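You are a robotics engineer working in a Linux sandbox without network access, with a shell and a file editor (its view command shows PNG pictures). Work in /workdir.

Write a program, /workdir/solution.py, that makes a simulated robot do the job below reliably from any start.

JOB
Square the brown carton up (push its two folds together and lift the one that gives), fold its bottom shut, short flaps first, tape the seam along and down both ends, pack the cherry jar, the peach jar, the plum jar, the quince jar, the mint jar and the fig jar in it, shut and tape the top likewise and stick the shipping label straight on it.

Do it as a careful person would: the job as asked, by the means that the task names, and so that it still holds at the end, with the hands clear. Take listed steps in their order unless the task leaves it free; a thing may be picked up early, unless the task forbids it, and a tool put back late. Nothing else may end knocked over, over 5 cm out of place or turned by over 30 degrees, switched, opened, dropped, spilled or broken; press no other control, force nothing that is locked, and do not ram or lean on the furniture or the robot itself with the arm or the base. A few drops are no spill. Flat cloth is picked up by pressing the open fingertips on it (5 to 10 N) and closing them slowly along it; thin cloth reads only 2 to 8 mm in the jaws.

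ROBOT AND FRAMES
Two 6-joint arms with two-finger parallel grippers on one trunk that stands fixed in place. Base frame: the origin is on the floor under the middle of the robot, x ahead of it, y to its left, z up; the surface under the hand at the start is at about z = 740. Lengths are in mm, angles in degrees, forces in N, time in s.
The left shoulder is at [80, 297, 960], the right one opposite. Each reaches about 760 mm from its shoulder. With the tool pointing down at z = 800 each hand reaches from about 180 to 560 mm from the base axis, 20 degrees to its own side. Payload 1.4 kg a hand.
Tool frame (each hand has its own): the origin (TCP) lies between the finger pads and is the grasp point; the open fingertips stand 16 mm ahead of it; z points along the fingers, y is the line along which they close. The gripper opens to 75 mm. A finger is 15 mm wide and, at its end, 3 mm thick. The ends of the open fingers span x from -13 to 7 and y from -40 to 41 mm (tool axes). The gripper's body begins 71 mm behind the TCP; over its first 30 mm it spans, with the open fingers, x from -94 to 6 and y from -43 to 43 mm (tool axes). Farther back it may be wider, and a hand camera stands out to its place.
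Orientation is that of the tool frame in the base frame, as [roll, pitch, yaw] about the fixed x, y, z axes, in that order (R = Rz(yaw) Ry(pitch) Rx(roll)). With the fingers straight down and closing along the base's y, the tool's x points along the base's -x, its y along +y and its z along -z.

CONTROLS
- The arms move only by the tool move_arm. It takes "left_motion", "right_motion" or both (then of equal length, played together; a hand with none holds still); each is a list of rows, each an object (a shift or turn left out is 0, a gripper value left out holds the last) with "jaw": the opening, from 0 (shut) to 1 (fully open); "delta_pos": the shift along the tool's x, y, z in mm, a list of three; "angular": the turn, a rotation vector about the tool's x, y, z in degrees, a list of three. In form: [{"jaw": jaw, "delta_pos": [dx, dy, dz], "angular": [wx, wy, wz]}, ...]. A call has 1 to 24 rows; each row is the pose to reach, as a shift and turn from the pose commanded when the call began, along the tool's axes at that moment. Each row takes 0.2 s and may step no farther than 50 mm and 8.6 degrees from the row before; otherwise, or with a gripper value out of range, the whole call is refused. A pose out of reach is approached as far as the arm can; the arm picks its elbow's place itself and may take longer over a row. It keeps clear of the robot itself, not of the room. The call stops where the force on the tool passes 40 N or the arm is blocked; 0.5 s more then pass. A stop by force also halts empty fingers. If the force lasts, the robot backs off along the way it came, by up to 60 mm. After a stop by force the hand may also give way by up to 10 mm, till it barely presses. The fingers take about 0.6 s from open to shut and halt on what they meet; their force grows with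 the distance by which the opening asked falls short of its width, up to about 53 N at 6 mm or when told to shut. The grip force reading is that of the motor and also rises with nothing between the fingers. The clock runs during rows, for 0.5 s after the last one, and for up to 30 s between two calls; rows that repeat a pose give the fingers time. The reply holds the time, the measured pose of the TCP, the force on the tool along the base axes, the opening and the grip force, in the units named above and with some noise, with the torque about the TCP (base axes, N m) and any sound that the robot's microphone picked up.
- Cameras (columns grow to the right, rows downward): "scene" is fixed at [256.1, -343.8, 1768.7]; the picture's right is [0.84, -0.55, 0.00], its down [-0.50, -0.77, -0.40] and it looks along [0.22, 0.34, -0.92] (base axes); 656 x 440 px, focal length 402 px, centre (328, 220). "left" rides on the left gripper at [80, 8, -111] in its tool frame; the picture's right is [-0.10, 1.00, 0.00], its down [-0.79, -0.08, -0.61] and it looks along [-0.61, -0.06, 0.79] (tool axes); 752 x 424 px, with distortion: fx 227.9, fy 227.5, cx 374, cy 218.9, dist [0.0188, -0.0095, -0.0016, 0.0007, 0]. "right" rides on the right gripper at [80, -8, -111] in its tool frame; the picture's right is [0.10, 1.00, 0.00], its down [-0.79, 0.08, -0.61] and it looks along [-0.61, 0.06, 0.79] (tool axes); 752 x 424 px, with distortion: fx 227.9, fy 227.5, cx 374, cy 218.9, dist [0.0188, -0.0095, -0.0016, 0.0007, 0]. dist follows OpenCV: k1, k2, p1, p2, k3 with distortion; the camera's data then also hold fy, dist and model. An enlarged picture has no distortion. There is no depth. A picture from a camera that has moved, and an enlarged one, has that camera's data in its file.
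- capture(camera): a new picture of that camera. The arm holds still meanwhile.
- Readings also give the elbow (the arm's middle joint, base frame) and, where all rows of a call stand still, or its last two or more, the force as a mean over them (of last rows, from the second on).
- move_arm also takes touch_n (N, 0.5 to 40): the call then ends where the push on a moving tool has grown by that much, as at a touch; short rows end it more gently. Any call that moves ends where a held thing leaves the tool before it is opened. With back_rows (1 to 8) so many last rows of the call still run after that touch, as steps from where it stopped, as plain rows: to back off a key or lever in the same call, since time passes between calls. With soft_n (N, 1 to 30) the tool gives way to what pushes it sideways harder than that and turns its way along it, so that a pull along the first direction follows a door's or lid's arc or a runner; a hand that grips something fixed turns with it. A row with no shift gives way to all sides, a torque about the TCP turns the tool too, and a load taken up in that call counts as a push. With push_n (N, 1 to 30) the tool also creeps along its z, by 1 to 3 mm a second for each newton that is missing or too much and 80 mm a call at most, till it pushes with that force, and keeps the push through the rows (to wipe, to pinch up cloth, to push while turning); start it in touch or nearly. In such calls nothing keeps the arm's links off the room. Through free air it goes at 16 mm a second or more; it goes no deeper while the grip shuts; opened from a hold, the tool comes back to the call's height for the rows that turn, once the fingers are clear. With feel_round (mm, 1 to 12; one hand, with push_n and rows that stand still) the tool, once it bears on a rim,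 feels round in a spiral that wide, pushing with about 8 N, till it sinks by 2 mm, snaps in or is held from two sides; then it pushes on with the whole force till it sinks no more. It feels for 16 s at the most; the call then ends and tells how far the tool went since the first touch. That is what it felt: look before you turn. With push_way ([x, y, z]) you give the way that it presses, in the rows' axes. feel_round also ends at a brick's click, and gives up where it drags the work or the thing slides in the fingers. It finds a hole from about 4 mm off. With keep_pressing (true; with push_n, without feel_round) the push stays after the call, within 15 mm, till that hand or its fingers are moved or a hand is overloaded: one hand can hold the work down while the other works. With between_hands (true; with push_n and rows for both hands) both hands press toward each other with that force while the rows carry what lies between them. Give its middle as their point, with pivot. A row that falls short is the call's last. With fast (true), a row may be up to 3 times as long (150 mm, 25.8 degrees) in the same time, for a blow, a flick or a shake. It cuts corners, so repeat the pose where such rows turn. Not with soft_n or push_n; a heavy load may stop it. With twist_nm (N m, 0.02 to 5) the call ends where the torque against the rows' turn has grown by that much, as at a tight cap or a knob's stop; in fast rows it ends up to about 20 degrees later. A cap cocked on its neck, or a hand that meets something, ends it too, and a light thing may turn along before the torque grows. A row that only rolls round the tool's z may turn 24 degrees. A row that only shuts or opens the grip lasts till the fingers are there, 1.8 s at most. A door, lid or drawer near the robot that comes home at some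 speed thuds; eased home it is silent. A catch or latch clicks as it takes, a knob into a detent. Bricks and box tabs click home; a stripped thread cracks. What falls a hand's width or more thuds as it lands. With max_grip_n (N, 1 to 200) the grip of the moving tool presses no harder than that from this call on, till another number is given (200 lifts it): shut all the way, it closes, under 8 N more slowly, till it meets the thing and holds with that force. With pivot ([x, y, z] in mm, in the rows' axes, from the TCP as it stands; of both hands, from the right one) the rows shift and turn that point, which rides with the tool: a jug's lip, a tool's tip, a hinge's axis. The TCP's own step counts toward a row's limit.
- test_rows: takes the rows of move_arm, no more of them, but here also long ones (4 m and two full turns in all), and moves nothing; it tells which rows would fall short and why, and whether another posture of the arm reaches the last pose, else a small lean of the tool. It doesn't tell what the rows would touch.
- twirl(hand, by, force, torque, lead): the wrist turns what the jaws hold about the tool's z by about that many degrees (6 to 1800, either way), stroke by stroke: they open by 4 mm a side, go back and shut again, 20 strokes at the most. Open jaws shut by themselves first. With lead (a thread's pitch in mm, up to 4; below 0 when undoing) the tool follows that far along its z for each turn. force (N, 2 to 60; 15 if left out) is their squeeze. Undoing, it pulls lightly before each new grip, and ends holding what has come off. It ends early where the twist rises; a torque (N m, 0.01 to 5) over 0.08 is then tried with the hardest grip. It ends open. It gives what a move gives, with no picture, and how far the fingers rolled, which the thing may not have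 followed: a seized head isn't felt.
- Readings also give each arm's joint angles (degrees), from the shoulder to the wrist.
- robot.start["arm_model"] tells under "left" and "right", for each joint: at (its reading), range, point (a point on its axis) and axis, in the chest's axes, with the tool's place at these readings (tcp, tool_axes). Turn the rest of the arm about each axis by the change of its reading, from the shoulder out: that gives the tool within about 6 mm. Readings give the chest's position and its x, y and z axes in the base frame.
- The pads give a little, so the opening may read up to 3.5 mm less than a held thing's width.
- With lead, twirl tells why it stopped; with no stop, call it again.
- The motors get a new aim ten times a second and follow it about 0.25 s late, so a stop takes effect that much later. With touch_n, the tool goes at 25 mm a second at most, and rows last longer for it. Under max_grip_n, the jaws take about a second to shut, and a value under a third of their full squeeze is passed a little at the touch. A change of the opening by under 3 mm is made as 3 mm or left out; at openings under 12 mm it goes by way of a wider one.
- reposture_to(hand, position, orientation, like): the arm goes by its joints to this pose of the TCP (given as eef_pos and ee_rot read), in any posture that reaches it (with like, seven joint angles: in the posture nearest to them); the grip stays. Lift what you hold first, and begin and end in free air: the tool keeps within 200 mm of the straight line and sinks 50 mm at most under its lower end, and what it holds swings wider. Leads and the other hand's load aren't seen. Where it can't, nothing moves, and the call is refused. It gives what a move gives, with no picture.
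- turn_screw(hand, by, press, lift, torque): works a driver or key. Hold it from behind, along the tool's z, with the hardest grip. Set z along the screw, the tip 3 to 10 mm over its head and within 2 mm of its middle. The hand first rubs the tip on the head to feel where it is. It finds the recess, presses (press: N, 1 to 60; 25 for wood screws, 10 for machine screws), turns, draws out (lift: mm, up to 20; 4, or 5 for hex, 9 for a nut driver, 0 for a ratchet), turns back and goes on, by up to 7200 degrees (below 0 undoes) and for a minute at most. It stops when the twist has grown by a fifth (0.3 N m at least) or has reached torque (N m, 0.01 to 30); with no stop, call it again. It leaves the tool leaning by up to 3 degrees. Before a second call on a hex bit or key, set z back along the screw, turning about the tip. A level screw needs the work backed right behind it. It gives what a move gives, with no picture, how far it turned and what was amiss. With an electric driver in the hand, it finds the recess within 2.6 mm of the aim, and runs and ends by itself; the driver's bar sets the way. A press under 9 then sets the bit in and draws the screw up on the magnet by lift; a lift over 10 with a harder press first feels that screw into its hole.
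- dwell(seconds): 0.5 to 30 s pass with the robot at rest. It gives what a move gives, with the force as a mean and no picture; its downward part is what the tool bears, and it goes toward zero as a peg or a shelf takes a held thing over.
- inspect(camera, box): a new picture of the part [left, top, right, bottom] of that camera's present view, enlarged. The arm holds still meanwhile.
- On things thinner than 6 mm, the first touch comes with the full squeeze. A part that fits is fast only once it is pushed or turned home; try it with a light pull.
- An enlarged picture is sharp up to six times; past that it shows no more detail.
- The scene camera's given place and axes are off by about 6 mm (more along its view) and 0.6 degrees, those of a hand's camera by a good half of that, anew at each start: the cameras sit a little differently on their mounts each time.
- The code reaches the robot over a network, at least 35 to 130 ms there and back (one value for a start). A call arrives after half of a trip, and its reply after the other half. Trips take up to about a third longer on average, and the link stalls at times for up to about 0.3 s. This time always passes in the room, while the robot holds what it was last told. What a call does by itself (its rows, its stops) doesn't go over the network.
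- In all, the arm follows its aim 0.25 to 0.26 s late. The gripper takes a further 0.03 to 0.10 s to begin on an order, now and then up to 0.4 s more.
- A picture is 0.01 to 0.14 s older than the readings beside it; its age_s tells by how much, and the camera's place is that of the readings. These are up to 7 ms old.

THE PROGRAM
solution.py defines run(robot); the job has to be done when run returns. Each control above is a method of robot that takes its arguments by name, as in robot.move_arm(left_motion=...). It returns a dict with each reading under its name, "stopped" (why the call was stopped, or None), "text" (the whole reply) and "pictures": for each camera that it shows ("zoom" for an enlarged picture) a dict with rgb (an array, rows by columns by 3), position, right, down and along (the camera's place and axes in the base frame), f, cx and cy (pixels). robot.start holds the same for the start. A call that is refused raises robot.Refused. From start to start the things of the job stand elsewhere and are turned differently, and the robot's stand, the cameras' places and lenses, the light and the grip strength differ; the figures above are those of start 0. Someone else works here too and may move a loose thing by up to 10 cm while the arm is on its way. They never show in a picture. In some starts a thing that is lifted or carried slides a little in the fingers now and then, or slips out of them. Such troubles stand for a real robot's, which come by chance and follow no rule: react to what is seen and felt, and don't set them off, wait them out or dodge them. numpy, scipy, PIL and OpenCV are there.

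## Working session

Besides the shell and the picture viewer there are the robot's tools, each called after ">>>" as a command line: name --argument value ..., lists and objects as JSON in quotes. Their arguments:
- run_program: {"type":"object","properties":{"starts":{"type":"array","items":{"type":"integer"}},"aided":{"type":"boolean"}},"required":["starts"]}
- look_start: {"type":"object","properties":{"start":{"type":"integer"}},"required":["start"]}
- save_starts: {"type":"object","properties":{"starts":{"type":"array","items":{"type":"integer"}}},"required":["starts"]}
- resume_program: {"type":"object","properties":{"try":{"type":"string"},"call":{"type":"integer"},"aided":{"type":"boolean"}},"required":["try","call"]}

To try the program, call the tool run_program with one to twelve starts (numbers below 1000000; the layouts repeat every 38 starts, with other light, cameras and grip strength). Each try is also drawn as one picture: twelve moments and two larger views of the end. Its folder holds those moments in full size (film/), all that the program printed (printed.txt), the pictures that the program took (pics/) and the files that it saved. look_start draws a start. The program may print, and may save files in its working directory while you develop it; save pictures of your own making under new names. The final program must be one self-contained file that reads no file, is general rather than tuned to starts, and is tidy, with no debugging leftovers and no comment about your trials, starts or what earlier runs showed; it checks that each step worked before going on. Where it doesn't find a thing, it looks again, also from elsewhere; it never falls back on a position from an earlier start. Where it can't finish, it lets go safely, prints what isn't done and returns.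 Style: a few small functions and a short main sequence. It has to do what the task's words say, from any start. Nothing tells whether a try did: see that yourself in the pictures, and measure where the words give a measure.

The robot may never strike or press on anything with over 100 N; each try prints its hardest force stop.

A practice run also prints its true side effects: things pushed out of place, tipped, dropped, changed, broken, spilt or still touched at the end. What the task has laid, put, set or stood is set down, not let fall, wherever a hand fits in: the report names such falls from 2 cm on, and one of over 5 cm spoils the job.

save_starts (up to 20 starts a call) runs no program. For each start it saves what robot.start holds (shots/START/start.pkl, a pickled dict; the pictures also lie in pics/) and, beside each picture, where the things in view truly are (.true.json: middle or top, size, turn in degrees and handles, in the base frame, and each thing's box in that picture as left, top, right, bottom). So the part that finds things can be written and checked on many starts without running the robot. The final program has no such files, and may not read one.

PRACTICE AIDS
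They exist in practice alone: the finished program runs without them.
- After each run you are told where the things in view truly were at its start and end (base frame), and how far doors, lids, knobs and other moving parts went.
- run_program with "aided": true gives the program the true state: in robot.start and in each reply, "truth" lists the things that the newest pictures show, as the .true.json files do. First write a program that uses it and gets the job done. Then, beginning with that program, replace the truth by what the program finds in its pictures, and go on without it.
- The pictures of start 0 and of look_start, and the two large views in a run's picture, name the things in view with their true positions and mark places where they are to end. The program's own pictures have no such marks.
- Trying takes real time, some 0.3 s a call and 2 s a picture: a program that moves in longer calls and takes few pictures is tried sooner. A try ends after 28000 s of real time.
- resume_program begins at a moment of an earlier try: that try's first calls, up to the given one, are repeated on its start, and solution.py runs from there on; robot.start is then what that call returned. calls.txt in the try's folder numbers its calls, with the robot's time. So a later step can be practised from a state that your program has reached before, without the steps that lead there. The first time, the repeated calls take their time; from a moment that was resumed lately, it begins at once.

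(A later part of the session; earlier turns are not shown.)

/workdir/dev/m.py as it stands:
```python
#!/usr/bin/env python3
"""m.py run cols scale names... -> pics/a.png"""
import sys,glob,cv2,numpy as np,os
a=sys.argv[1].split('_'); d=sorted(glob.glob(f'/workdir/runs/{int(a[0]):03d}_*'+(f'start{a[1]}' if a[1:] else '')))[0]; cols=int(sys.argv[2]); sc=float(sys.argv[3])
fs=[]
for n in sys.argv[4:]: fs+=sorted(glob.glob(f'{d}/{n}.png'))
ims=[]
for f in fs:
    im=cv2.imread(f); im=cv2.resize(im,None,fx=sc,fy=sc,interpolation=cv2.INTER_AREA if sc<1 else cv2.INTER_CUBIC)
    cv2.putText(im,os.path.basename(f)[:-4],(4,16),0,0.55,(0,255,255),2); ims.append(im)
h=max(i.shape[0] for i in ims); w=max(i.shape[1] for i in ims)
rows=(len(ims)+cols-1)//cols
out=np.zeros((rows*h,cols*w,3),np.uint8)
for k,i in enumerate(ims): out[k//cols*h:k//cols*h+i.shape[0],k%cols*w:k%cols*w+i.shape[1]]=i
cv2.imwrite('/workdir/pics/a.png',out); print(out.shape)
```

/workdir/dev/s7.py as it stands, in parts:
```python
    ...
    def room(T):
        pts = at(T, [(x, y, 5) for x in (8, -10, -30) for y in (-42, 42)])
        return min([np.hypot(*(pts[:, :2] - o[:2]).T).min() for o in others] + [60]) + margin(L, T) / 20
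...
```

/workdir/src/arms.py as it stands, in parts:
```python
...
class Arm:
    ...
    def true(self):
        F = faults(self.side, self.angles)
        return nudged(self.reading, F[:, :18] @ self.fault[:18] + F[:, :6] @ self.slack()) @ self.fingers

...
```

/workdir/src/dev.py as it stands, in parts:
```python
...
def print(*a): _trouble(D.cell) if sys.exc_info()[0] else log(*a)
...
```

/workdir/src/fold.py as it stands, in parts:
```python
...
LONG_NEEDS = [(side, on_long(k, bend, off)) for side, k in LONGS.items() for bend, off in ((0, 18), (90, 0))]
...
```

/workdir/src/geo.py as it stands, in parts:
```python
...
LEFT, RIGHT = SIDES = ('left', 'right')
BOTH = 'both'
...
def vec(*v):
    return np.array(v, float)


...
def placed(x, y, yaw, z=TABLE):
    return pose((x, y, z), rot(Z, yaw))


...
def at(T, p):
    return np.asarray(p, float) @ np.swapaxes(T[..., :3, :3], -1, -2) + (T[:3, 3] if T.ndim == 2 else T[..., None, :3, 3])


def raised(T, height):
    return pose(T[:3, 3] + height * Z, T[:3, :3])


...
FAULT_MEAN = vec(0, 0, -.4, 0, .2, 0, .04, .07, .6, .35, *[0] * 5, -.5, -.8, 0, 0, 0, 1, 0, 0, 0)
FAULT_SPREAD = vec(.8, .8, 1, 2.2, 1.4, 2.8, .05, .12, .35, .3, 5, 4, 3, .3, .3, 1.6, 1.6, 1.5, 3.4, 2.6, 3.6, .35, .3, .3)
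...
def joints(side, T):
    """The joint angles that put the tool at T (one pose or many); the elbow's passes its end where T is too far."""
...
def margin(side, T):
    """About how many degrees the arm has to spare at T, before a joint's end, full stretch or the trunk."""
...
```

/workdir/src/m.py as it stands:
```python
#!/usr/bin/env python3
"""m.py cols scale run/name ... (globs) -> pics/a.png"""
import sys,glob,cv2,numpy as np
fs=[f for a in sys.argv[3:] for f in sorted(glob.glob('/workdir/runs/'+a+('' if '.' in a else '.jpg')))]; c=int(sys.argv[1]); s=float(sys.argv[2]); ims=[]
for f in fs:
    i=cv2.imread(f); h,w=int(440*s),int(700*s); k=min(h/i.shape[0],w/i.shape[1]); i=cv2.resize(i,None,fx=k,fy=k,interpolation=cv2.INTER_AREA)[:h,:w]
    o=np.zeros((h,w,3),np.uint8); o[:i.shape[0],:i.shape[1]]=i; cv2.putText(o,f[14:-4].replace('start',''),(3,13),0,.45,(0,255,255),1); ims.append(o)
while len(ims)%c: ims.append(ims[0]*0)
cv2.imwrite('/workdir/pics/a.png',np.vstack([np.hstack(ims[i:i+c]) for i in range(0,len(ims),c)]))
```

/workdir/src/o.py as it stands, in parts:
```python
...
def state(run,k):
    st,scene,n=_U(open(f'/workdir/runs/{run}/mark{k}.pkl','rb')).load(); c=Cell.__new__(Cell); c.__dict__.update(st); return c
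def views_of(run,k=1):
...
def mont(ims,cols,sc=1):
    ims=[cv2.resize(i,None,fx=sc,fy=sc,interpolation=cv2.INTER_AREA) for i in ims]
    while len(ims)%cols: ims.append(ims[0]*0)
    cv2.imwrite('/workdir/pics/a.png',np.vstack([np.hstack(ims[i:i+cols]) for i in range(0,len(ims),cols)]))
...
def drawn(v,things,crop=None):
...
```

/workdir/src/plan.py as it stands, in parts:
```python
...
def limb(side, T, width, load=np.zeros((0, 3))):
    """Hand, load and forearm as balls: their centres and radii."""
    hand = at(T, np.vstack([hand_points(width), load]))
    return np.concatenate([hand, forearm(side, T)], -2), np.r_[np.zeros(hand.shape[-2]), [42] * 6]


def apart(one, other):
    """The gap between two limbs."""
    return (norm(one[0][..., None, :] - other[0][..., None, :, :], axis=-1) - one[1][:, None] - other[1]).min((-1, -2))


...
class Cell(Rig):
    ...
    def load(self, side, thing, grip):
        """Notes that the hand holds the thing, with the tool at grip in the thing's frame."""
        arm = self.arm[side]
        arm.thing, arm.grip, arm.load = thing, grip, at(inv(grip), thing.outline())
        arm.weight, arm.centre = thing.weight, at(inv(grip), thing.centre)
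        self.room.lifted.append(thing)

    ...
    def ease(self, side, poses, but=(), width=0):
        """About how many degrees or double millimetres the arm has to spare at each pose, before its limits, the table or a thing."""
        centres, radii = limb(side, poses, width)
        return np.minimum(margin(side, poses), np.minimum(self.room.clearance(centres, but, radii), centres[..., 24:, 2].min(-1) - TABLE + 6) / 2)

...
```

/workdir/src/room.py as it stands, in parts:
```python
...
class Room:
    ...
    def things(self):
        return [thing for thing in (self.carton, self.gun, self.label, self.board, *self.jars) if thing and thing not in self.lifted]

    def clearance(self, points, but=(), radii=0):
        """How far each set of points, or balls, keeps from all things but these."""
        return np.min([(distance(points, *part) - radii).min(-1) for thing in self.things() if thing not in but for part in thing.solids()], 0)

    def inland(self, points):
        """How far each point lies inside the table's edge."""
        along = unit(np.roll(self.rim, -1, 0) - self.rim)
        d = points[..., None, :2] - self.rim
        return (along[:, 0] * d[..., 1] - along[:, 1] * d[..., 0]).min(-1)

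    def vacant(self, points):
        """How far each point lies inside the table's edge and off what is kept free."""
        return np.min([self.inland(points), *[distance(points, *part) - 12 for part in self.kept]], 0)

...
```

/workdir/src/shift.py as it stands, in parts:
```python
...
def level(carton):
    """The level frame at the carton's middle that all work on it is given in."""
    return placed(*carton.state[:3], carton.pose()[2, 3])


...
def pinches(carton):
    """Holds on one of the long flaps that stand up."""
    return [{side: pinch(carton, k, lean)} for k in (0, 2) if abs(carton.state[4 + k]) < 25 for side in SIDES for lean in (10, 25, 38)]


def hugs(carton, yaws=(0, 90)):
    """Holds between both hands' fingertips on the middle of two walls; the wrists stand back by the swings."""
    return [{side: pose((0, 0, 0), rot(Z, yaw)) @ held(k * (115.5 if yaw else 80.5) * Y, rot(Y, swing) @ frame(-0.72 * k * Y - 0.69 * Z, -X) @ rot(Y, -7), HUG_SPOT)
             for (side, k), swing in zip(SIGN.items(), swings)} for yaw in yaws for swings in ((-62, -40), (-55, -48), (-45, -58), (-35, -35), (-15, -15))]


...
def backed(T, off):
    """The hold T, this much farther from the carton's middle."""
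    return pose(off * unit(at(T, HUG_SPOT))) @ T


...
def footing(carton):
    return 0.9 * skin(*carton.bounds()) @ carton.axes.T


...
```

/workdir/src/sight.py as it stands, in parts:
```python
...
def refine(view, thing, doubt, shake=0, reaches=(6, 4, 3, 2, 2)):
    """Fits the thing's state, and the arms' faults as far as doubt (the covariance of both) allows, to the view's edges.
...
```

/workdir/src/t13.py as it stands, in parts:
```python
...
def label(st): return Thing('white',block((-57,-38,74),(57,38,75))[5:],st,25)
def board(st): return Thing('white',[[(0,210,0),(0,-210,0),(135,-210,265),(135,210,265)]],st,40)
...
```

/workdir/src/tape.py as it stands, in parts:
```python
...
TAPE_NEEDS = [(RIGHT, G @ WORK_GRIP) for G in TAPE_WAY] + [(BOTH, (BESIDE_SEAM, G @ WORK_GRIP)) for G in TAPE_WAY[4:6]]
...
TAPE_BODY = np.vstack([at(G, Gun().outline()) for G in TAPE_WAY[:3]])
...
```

View /workdir/pics/a.png

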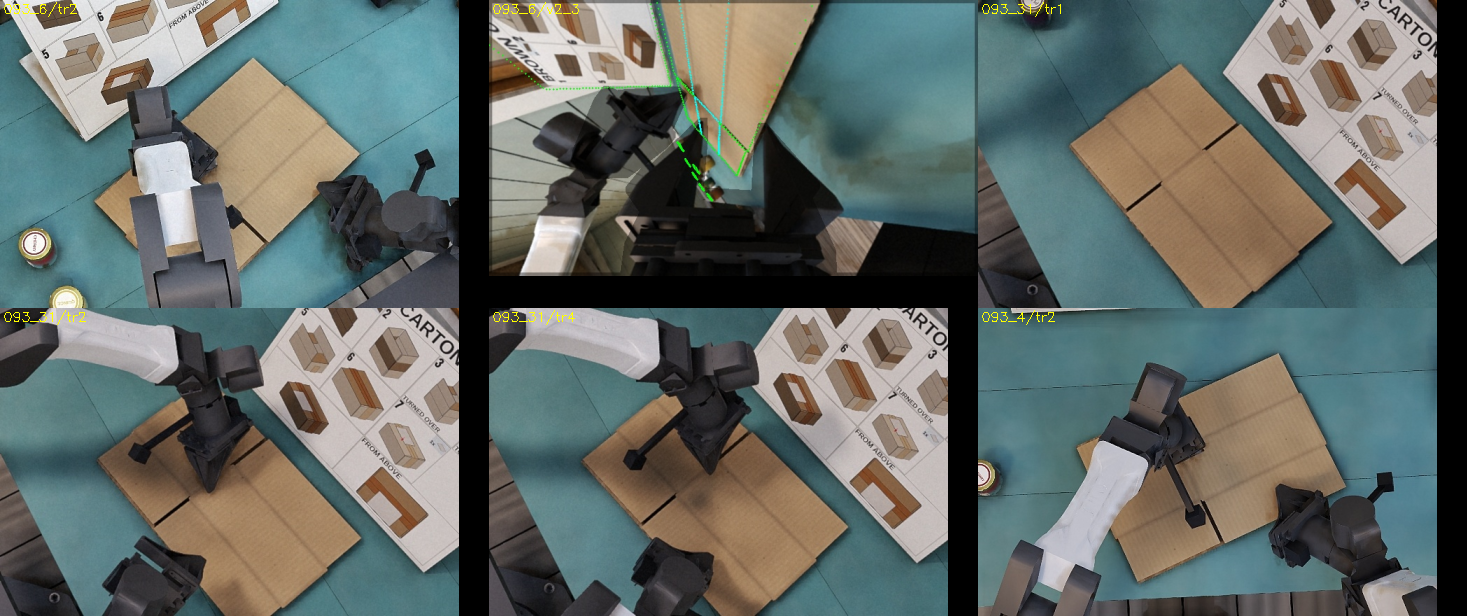

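```bash
cd /workdir/src; head -12 /workdir/runs/093_start31/log.txt | cut -c1-260; sed -n '/^TROUBLE 4/,$p' /workdir/runs/093_start31/log.txt | cut -c1-200; cat /workdir/runs/093_start31/printed.txt | head; python3 -c "
import json
for t in json.load(open('/workdir/shots/31/pics/000_scene.true.json')): print({k:v for k,v in t.items() if k in('name','centre','turn','size')})" 2>&1 | cut -c1-200 | grep -v flap| head -20; ls /workdir/runs/093_start31/film
```

```text
== 0 survey call 0 t 0
 c [529 -34 10] b [705 -88 9] g [512 -301 -2] l [540 -473 -18] edge 252 [[401.0, 238.0], [446.0, 371.0], [554.0, 430.0], [579.0, 214.0], [302.0, 239.0], [662.0, 320.0]]
== 1 clear_jars call 47 t 97
 put jar l [672 320 0] -> [405 545 78] w 49.0
 put jar l [586 213 0] -> [345 590 -20] w 48.6
 put jar l [545 432 0] -> [450 470 -36] w 47.5
 put jar l [400 243 0] -> [300 530 69] w 48.6
 put jar l [301 250 0] -> [360 470 -1] w 49.0
== 2 park_gun call 97 t 215
 put tape gun r [508 -302 -2] -> [380 -600 -100] w 21.7
 [103] STOP stopped in row 18 (right hand): the arm was blocked; the commanded pose is now the me []
TROUBLE 1 stopped in row 18 (right hand): the arm was blocke check:323 < travel:930 < put:1128 < park_gun:1210
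TROUBLE 4 the flap is not in the fingers check_flap_held:1475 < open_tube:1491 < square_up:1534
 [203] | l [539 -33 796] off [-0 -2 -1] P[-1 4 6] w0.0 | r [465 -138 778] off [3 -1 3] P[-0 1 -0] w0.0
 [204] tr4 est [515 -42 12 178 0 0 0 0] sup [0.98, 0.96, 0.93] bbf:-1 btf:0 bw:178 fbf:0 ftf:0 ltf:0 lw:2
 [209] STOP stopped in row 17 (left hand): the arm was blocked; the commanded pose is now the mea []
TROUBLE 5 stopped in row 17 (left hand): the arm was blocked check:323 < travel:930 < rest:937 < see_carton:1058
 [211] | l [282 228 1064] off [-0 -0 -0] P[-2 1 6] w0.0 | r [457 -144 842] off [-0 -0 -0] P[0 0 -0] w0.0
 [212] tr5 est [515 -42 12 178 0 0 0 0] sup [0.98, 0.96, 0.93] bbf:-1 btf:0 bw:178 fbf:0 ftf:0 lbf:0 lw:2
 at [519 -48 12] ease 13
 [231] STOP stopped in row 1 (right hand): the force on the tool passed its limit at 42 N (the re []
TROUBLE 6 stopped in row 1 (right hand): the force on the to check:323 < touch_down:336 < skim:1437 < hook_flap:1452 < square_up:1534
 [233] | l [543 -46 764] off [-0 -0 -0] P[-0 -0 -2] w0.0 | r [392 -159 740] off [-0 -0 -0] P[2 0 -2] w55.5
 [234] tr6 est [519 -48 12 178 0 0 0 0] sup [0.93, 0.95, 0.77] bbf:-1 bw:178 fbf:0 ftf:0 ltf:0 lw:2 rbf:0
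FAILED AssertionError() 
 [234] | l [543 -46 764] off [-0 -0 -0] P[-0 -0 -2] w0.0 | r [392 -159 740] off [-0 -0 -0] P[2 0 -2] w55.5
 [235] fail est [519 -48 12 178 0 0 0 0] sup [0.93, 0.95, 0.77] bbf:-1 bw:178 fbf:0 ftf:0 ltf:0 lw:2 rbf:0
Traceback (most recent call last):
  File "<string>", line 3, in <module>
    for t in json.load(open('/workdir/shots/31/pics/000_scene.true.json')): print({k:v for k,v in t.items() if k in('name','centre','turn','size')})
                                                                                                  ^^^^^^^
AttributeError: 'str' object has no attribute 'items'
00_0s.png
01_30s.png
02_51s.png
03_85s.png
04_104s.png
05_146s.png
06_175s.png
07_222s.png
08_263s.png
09_337s.png
10_394s.png
11_476s.png
```

View /workdir/runs/093_start31/film.png

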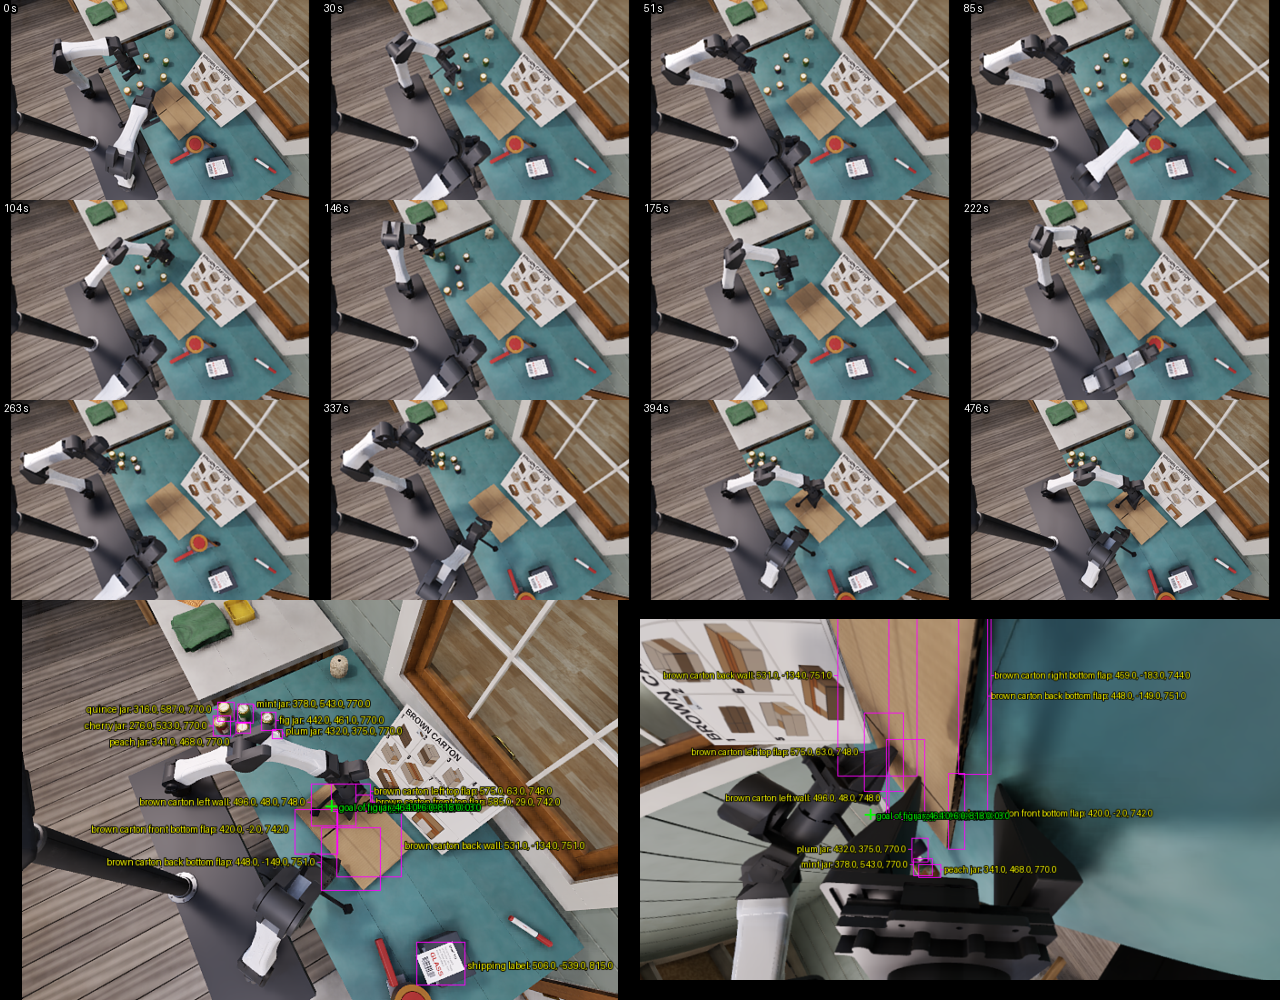

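```bash
cd /workdir/src; for s in 2 20; do sed -n '1,/^== 2/p' /workdir/runs/093_start$s/log.txt | cut -c1-250 | grep -v "^ \[.*est" | head -22; done; grep -h -c blocked /workdir/runs/0[5-9]*/log.txt | paste -sd' ' | cut -c1-400; grep -l blocked /workdir/runs/0[5-9]*/log.txt; python3 - <<'E'
import json
for s in (2,20,31):
    d=json.load(open(f'/workdir/shots/{s}/pics/000_scene.true.json'))
    L=[v for v in d.values() if isinstance(v,list)][0]
    print(s,[(t['name'].split()[0],t['centre'][:2]) for t in L if 'jar' in t['name'] and 'centre' in t or 'gun' in t['name'] or 'label' in t['name']])
E
```

```text
== 0 survey call 0 t 0
 c [414 -57 -11] b [750 93 -4] g [586 -298 0] l [568 -450 -26] edge 280 [[483.0, 311.0], [461.0, 222.0], [477.0, 462.0], [636.0, 227.0], [650.0, 339.0], [654.0, 143.0]]
== 1 clear_jars call 47 t 98
 put jar l [651 141 0] -> [405 545 -50] w 48.6
 put jar l [638 231 0] -> [345 590 128] w 49.0
 [63] STOP stopped in row 5 (left hand): the held thing left the tool; the commanded pose is now []
TROUBLE 1 stopped in row 5 (left hand): the held thing left check:323 < travel:930 < put:1128 < store_jar:1165 < clear_jars:1179
 [65] | l [604 256 854] off [-0 -0 -0] P[0 -0 -2] w0.0 | r [282 -226 1071] off [-0 -0 -0] P[-0 -0 -0] w0.0
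 truth {'cherry': [468.0, 228.0, 770.0], 'peach': [413.0, 545.0, 770.0], 'plum': [492.0, 316.0, 770.0], 'quince': [631.0, 234.0, 770.0], 'mint': [663.0, 349.0, 770.0], 'fig': [488.0, 471.0, 770.0], 'label': [583.0, -451.0, 815.0]}
 put jar l [617 231 5] -> [345 590 -2] w 48.6
 put jar l [648 345 0] -> [330 515 75] w 48.6
 put jar l [461 226 0] -> [405 455 5] w 49.0
TROUBLE 2 the jar is not in the fingers take:1104 < clear_jars:1178
 [110] | l [482 466 781] off [1 0 -2] P[0 0 -1] w0.0 | r [281 -230 1069] off [1 -1 1] P[1 -0 -1] w0.0
 truth {'cherry': [413.0, 456.0, 770.0], 'peach': [413.0, 545.0, 770.0], 'plum': [492.0, 316.0, 770.0], 'quince': [353.0, 589.0, 770.0], 'mint': [341.0, 516.0, 770.0], 'fig': [504.0, 438.0, 765.0], 'label': [583.0, -451.0, 815.0]}
TROUBLE 3 the jar is not in the fingers take:1104 < clear_jars:1178
 [127] | l [486 426 782] off [2 -1 -1] P[0 -1 -3] w0.0 | r [281 -231 1068] off [1 -2 -0] P[0 -0 1] w0.0
 truth {'cherry': [413.0, 456.0, 770.0], 'peach': [413.0, 545.0, 770.0], 'plum': [492.0, 316.0, 770.0], 'quince': [353.0, 589.0, 770.0], 'mint': [341.0, 516.0, 770.0], 'fig': [524.0, 445.0, 765.0], 'label': [583.0, -451.0, 815.0]}
 put jar l [484 312 0] -> [480 350 -70] w 49.0
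== 2 park_gun call 146 t 300
== 0 survey call 0 t 0
 c [326 15 -2] b [572 -35 -0] g [366 -237 4] l [378 -473 -20] edge 150 [[269.0, 351.0], [255.0, 260.0], [516.0, 43.0], [479.0, 267.0], [571.0, 236.0], [502.0, 440.0]]
== 1 clear_jars call 47 t 95
 put jar l [514 47 0] -> [405 545 20] w 48.8
 put jar l [577 237 0] -> [345 590 153] w 48.8
 put jar l [504 448 0] -> [450 470 -9] w 48.8
 put jar l [248 264 0] -> [285 545 89] w 49.0
 put jar l [477 272 0] -> [360 485 66] w 48.8
 [94] STOP stopped in row 17 (left hand): the force on the tool passed its limit at 48 N (the re []
TROUBLE 1 stopped in row 17 (left hand): the force on the to check:323 < travel:930 < put:1128 < store_jar:1165 < clear_jars:1179
 [96] | l [354 487 842] off [-0 -0 -0] P[0 -0 -3] w48.8 | r [283 -225 1073] off [-0 -0 -0] P[0 -0 0] w0.0
 put jar l [477 272 0] -> [360 485 66] w 48.8
 [102] STOP stopped in row 4 (left hand): the force on the tool passed its limit at 59 N (the rea []
TROUBLE 2 stopped in row 4 (left hand): the force on the too check:323 < travel:930 < put:1128 < store_jar:1165 < let_go:1870
 [104] | l [355 484 842] off [-0 -0 -0] P[0 -0 -3] w48.8 | r [261 -246 1111] off [-0 -0 -0] P[0 -0 -0] w0.0
 put jar l [477 272 0] -> [360 485 66] w 48.8
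 [110] STOP stopped in row 4 (left hand): the force on the tool passed its limit at 58 N (the rea []
TROUBLE 3 stopped in row 4 (left hand): the force on the too check:323 < travel:930 < put:1128 < store_jar:1165 < let_go:1870
 [112] | l [355 487 842] off [-0 -0 -0] P[-0 -0 -4] w48.8 | r [261 -247 1111] off [-0 -0 -0] P[0 0 -0] w0.0
 put jar l [477 272 0] -> [360 485 66] w 48.5
 [118] STOP stopped in row 4 (left hand): the force on the tool passed its limit at 47 N (the rea []
TROUBLE 4 stopped in row 4 (left hand): the force on the too check:323 < travel:930 < put:1128 < store_jar:1165 < let_go:1870
0 0 0 0 0 0 0 0 0 0 0 0 0 0 0 0 0 0 0 0 0 0 0 0 0 0 0 0 0 0 0 0 0 0 0 0 0 0 0 0 0 0 0 0 0 0 0 0 0 0 0 0 0 0 0 0 0 0 0 0 0 0 0 0 0 0 5 0 0 0 0 0
/workdir/runs/093_start31/log.txt
2 [('cherry', [468.0, 228.0]), ('peach', [668.0, 145.0]), ('plum', [492.0, 316.0]), ('quince', [651.0, 233.0]), ('mint', [663.0, 349.0]), ('fig', [488.0, 471.0]), ('shipping', [583.0, -451.0])]
20 [('cherry', [275.0, 354.0]), ('peach', [254.0, 262.0]), ('plum', [521.0, 45.0]), ('quince', [483.0, 268.0]), ('mint', [578.0, 239.0]), ('fig', [507.0, 446.0]), ('shipping', [386.0, -473.0])]
31 [('cherry', [387.0, 243.0]), ('peach', [287.0, 246.0]), ('plum', [432.0, 375.0]), ('quince', [567.0, 218.0]), ('mint', [651.0, 327.0]), ('fig', [539.0, 438.0]), ('shipping', [530.0, -473.0]), ('red', [465.0, -307.0])]
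```

```bash
cd /workdir/src; ./m.py 3 0.7 093_start2/v2_3 093_start2/v3_3 093_start4/v1_3 093_start6/v1_3 093_start20/v1_3 093_start31/v2_2; sed -n 104,110p /workdir/runs/093_start2/calls.txt | paste -sd' '
```

```text
104 223.3 s move_arm 105 225.0 s move_arm 106 226.7 s move_arm 107 228.8 s move_arm 108 229.1 s capture 109 231.6 s move_arm 110 233.6 s move_arm
```

View /workdir/pics/a.png

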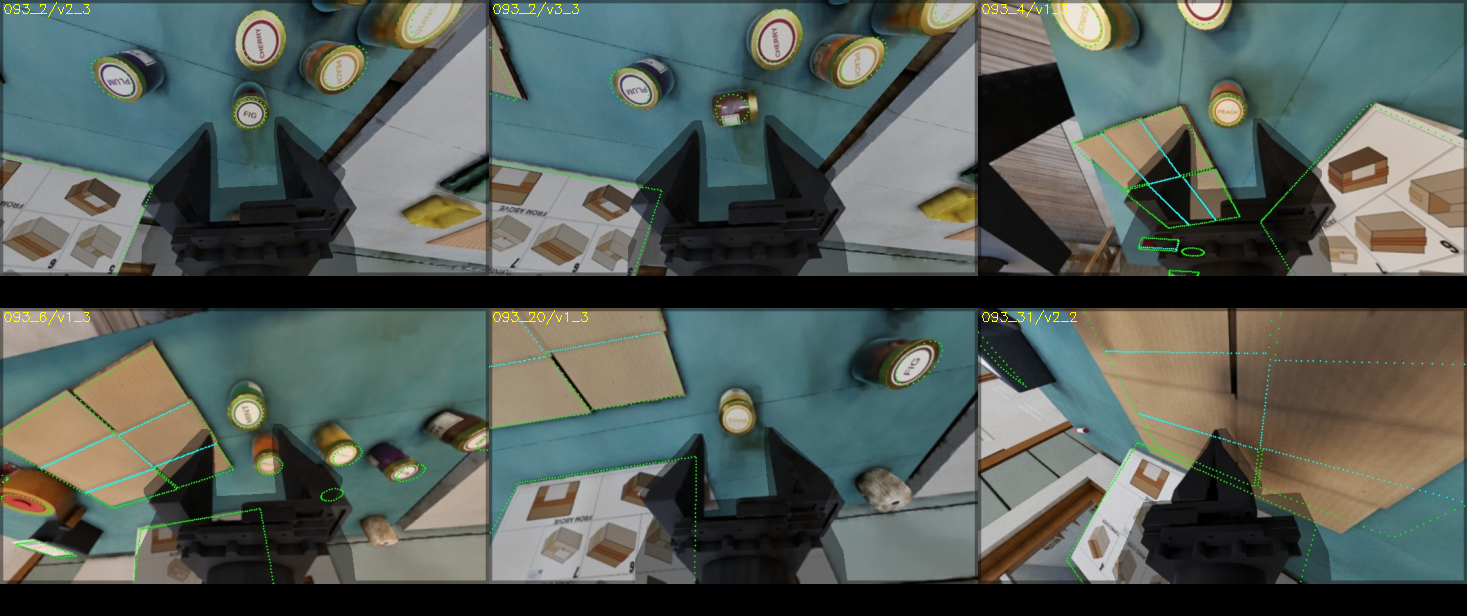

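```bash
cd /workdir/src; head -3 /workdir/runs/085_start31/log.txt | cut -c1-200; cat > t26.py <<'E'
from o import *
import sys
for run in ['093_start31','093_start6']:
    c,vs=views_of(run,1)
    for s in SIDES: print(run,s,((c.arm[s].fault-FAULT_MEAN)/FAULT_SPREAD).round(1))
    cart=c.room.carton; ims=[]
    out=[]
    for v in vs[:22]:
        x,_,sup=refine(v,cart,np.zeros((60,60)),reaches=(3,2))
        out.append(f'{v.name[1:5]}:{sup:.2f}')
        if run.endswith('31') and 'left' in v.name: ims.append(drawn(v,c.room.things()))
    print(' '.join(out))
    if ims: mont(ims[:9],3,.65)
E
python3 t26.py
```

```text
== 0 survey call 0 t 0
 c [530 -33 10] b [705 -87 9] g [512 -300 -2] l [537 -471 -18] edge 252 [[399.0, 239.0], [446.0, 371.0], [578.0, 214.0], [554.0, 430.0], [303.0, 240.0], [661.0, 320.0]]
== 1 clear_jars call 47 t 97
093_start31 left [ 1.8 -0.5 -0.7 -2.9 -0.6  0.2 -0.7  0.3 -0.8 -0.6 -1.6  2.2  1.  -0.3 -0.6 -0.6 -1.  -0.1 -1.   1.7  1.5 -0.9  1.  -0.5]
093_start31 right [ 0.1  0.4 -0.5 -0.5 -0.3  0.9  0.   0.5 -1.2 -0.9  1.5 -2.2  0.2  0.2 -2.1 -0.   0.   0.2 -0.8  0.6  0.4  0.8 -0.  -0. ]
02_l:0.95 03_r:0.96 06_l:0.81 09_l:0.96 11_l:0.61 14_l:1.00 16_l:0.92 19_l:0.79 21_l:0.75 24_l:0.84 26_l:0.54 29_l:0.00 34_r:0.99 37_r:1.00 39_r:0.50 42_r:1.00 44_r:0.94 47_r:0.92 49_r:0.92 52_r:1.00 54_r:0.99 57_r:0.00
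093_start6 left [ 0.  -0.1  0.5 -1.  -0.4  0.8 -0.2 -1.1 -0.3 -0.6  0.5  0.2  0.2 -0.6 -1.2 -0.2  0.3  0.1  0.1 -0.6  0.4  0.5 -0.5  0.1]
093_start6 right [ 0.4 -0.5  0.7 -2.   0.6  0.5  0.5 -0.6 -0.7 -0.3 -0.6 -0.3  0.3  0.3 -0.5 -0.3 -0.6 -0.8 -2.1 -0.3  2.3 -0.9 -0.6  0.1]
02_l:1.00 03_r:0.99 06_l:0.97 09_l:1.00 11_l:0.53 14_l:0.70 16_l:0.95 19_l:0.94 21_l:0.99 24_l:1.00 26_l:0.70 29_l:0.00 34_r:0.73 37_r:0.99 39_r:0.43 42_r:0.93 44_r:1.00 47_r:0.89 49_r:0.93 52_r:0.93 54_r:0.82 57_r:0.00
```

View /workdir/pics/a.png

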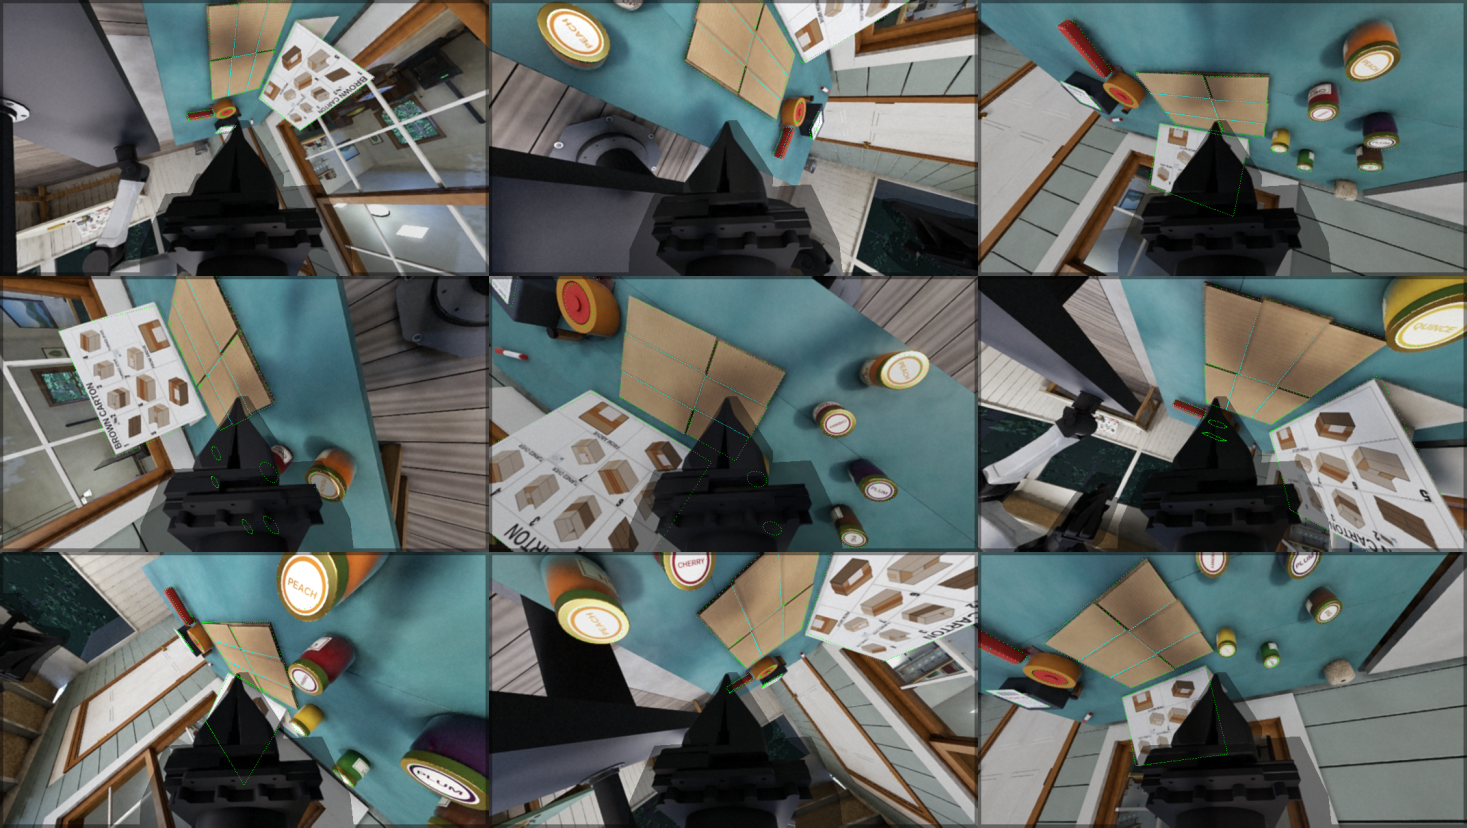

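```bash
cd /workdir/src; cat > t27.py <<'E'
from o import *
def why(c,needs,body,place):
    ca=c.room.carton; F=placed(*place,level(ca)[2,3]); out=[]
    for k,(s,T) in enumerate(needs):
        if s==BOTH: out.append((float((apart(limb(LEFT,F@T[0],0),limb(RIGHT,F@T[1],0))-35)/2),k,'both'))
        else: out.append((float(c.ease(s,F@T,[ca])),k,s,'m%.0f'%margin(s,F@T),joints(s,F@T).round()))
    print(place,'body',c.room.clearance(at(F,body),[ca]).round()/2,'feet',c.room.vacant(at(F,footing(ca))).min().round()/2)
    for o in sorted(out,key=lambda o:o[0])[:4]: print('   %.1f'%o[0],*o[1:])
if __name__=='__main__':
    c=state('093_start1',99); r=c.room; print(r.board.state,400-r.inland(vec(400,0,0)),r.gun.state,r.label.state,[j.state[:2].round() for j in r.jars])
    N=LONG_NEEDS + TAPE_NEEDS + list(hugs(r.carton)[0].items())
    for p in ((480,-20,-38),(472,-34,-36),(465,-20,-38)): why(c,N,TAPE_BODY,p)
    c=state('093_start5',99); r=c.room; F=level(r.carton); print(r.carton.state)
    for h in pinches(r.carton)+hugs(r.carton): print([[round(float(c.ease(s,F@P,[r.carton]))) for P in (T,raised(T,70),backed(T,35))] for s,T in h.items()],end='; ')
E
python3 t27.py
```

```text
[800.3 117.8  -2.5] 332.963274001542 [ 515. -525.   30.] [ 537.4 -358.8  -22.3] [array([480., 365.]), array([465., 440.]), array([423., 513.]), array([390., 350.]), array([390., 575.]), array([390., 425.])]
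(480, -20, -38) body 78.5 feet 3.5
   3.7 13 both
   7.5 4 right m7 [ 10.  38.  39.  44.  55. -25.]
   9.0 12 both
   14.2 15 left m14 [37. 40. 49. 71. 90. -1.]
(472, -34, -36) body 73.5 feet -0.5
   8.0 4 right m8 [  9.  37.  40.  45.  52. -27.]
   12.5 13 both
   13.2 15 left m13 [39. 40. 48. 72. 91.  3.]
   15.5 12 both
(465, -20, -38) body 76.0 feet -4.0
   6.1 13 both
   10.3 12 both
   13.9 4 right m14 [ 11.  32.  49.  40.  55. -24.]
   17.9 18 left m18 [ 11.  45.  96. -12.  20. -17.]
[418.3 -88.3 -82.4  90.5  52.2  88.    0.   88.   90.   90.   90.   90. ]
[[-27, -34, -34]]; [[-12, -19, -20]]; [[14, -7, -7]]; [[7, -15, -10]]; [[-14, -21, -16]]; [[-21, -28, -22]]; [[-53, -52, -71], [-10, -10, -24]]; [[-51, -52, -70], [-16, -16, -30]]; [[-52, -54, -71], [-27, -27, -41]]; [[-57, -60, -75], [-8, -8, -21]]; [[-73, -77, -91], [-3, -3, -12]]; [[-11, 13, -12], [11, 32, 11]]; [[-5, 24, -5], [3, 29, 3]]; [[6, 29, 6], [-8, 27, -8]]; [[17, 35, 17], [17, 33, 17]]; [[37, 37, 36], [38, 38, 31]]; 
```

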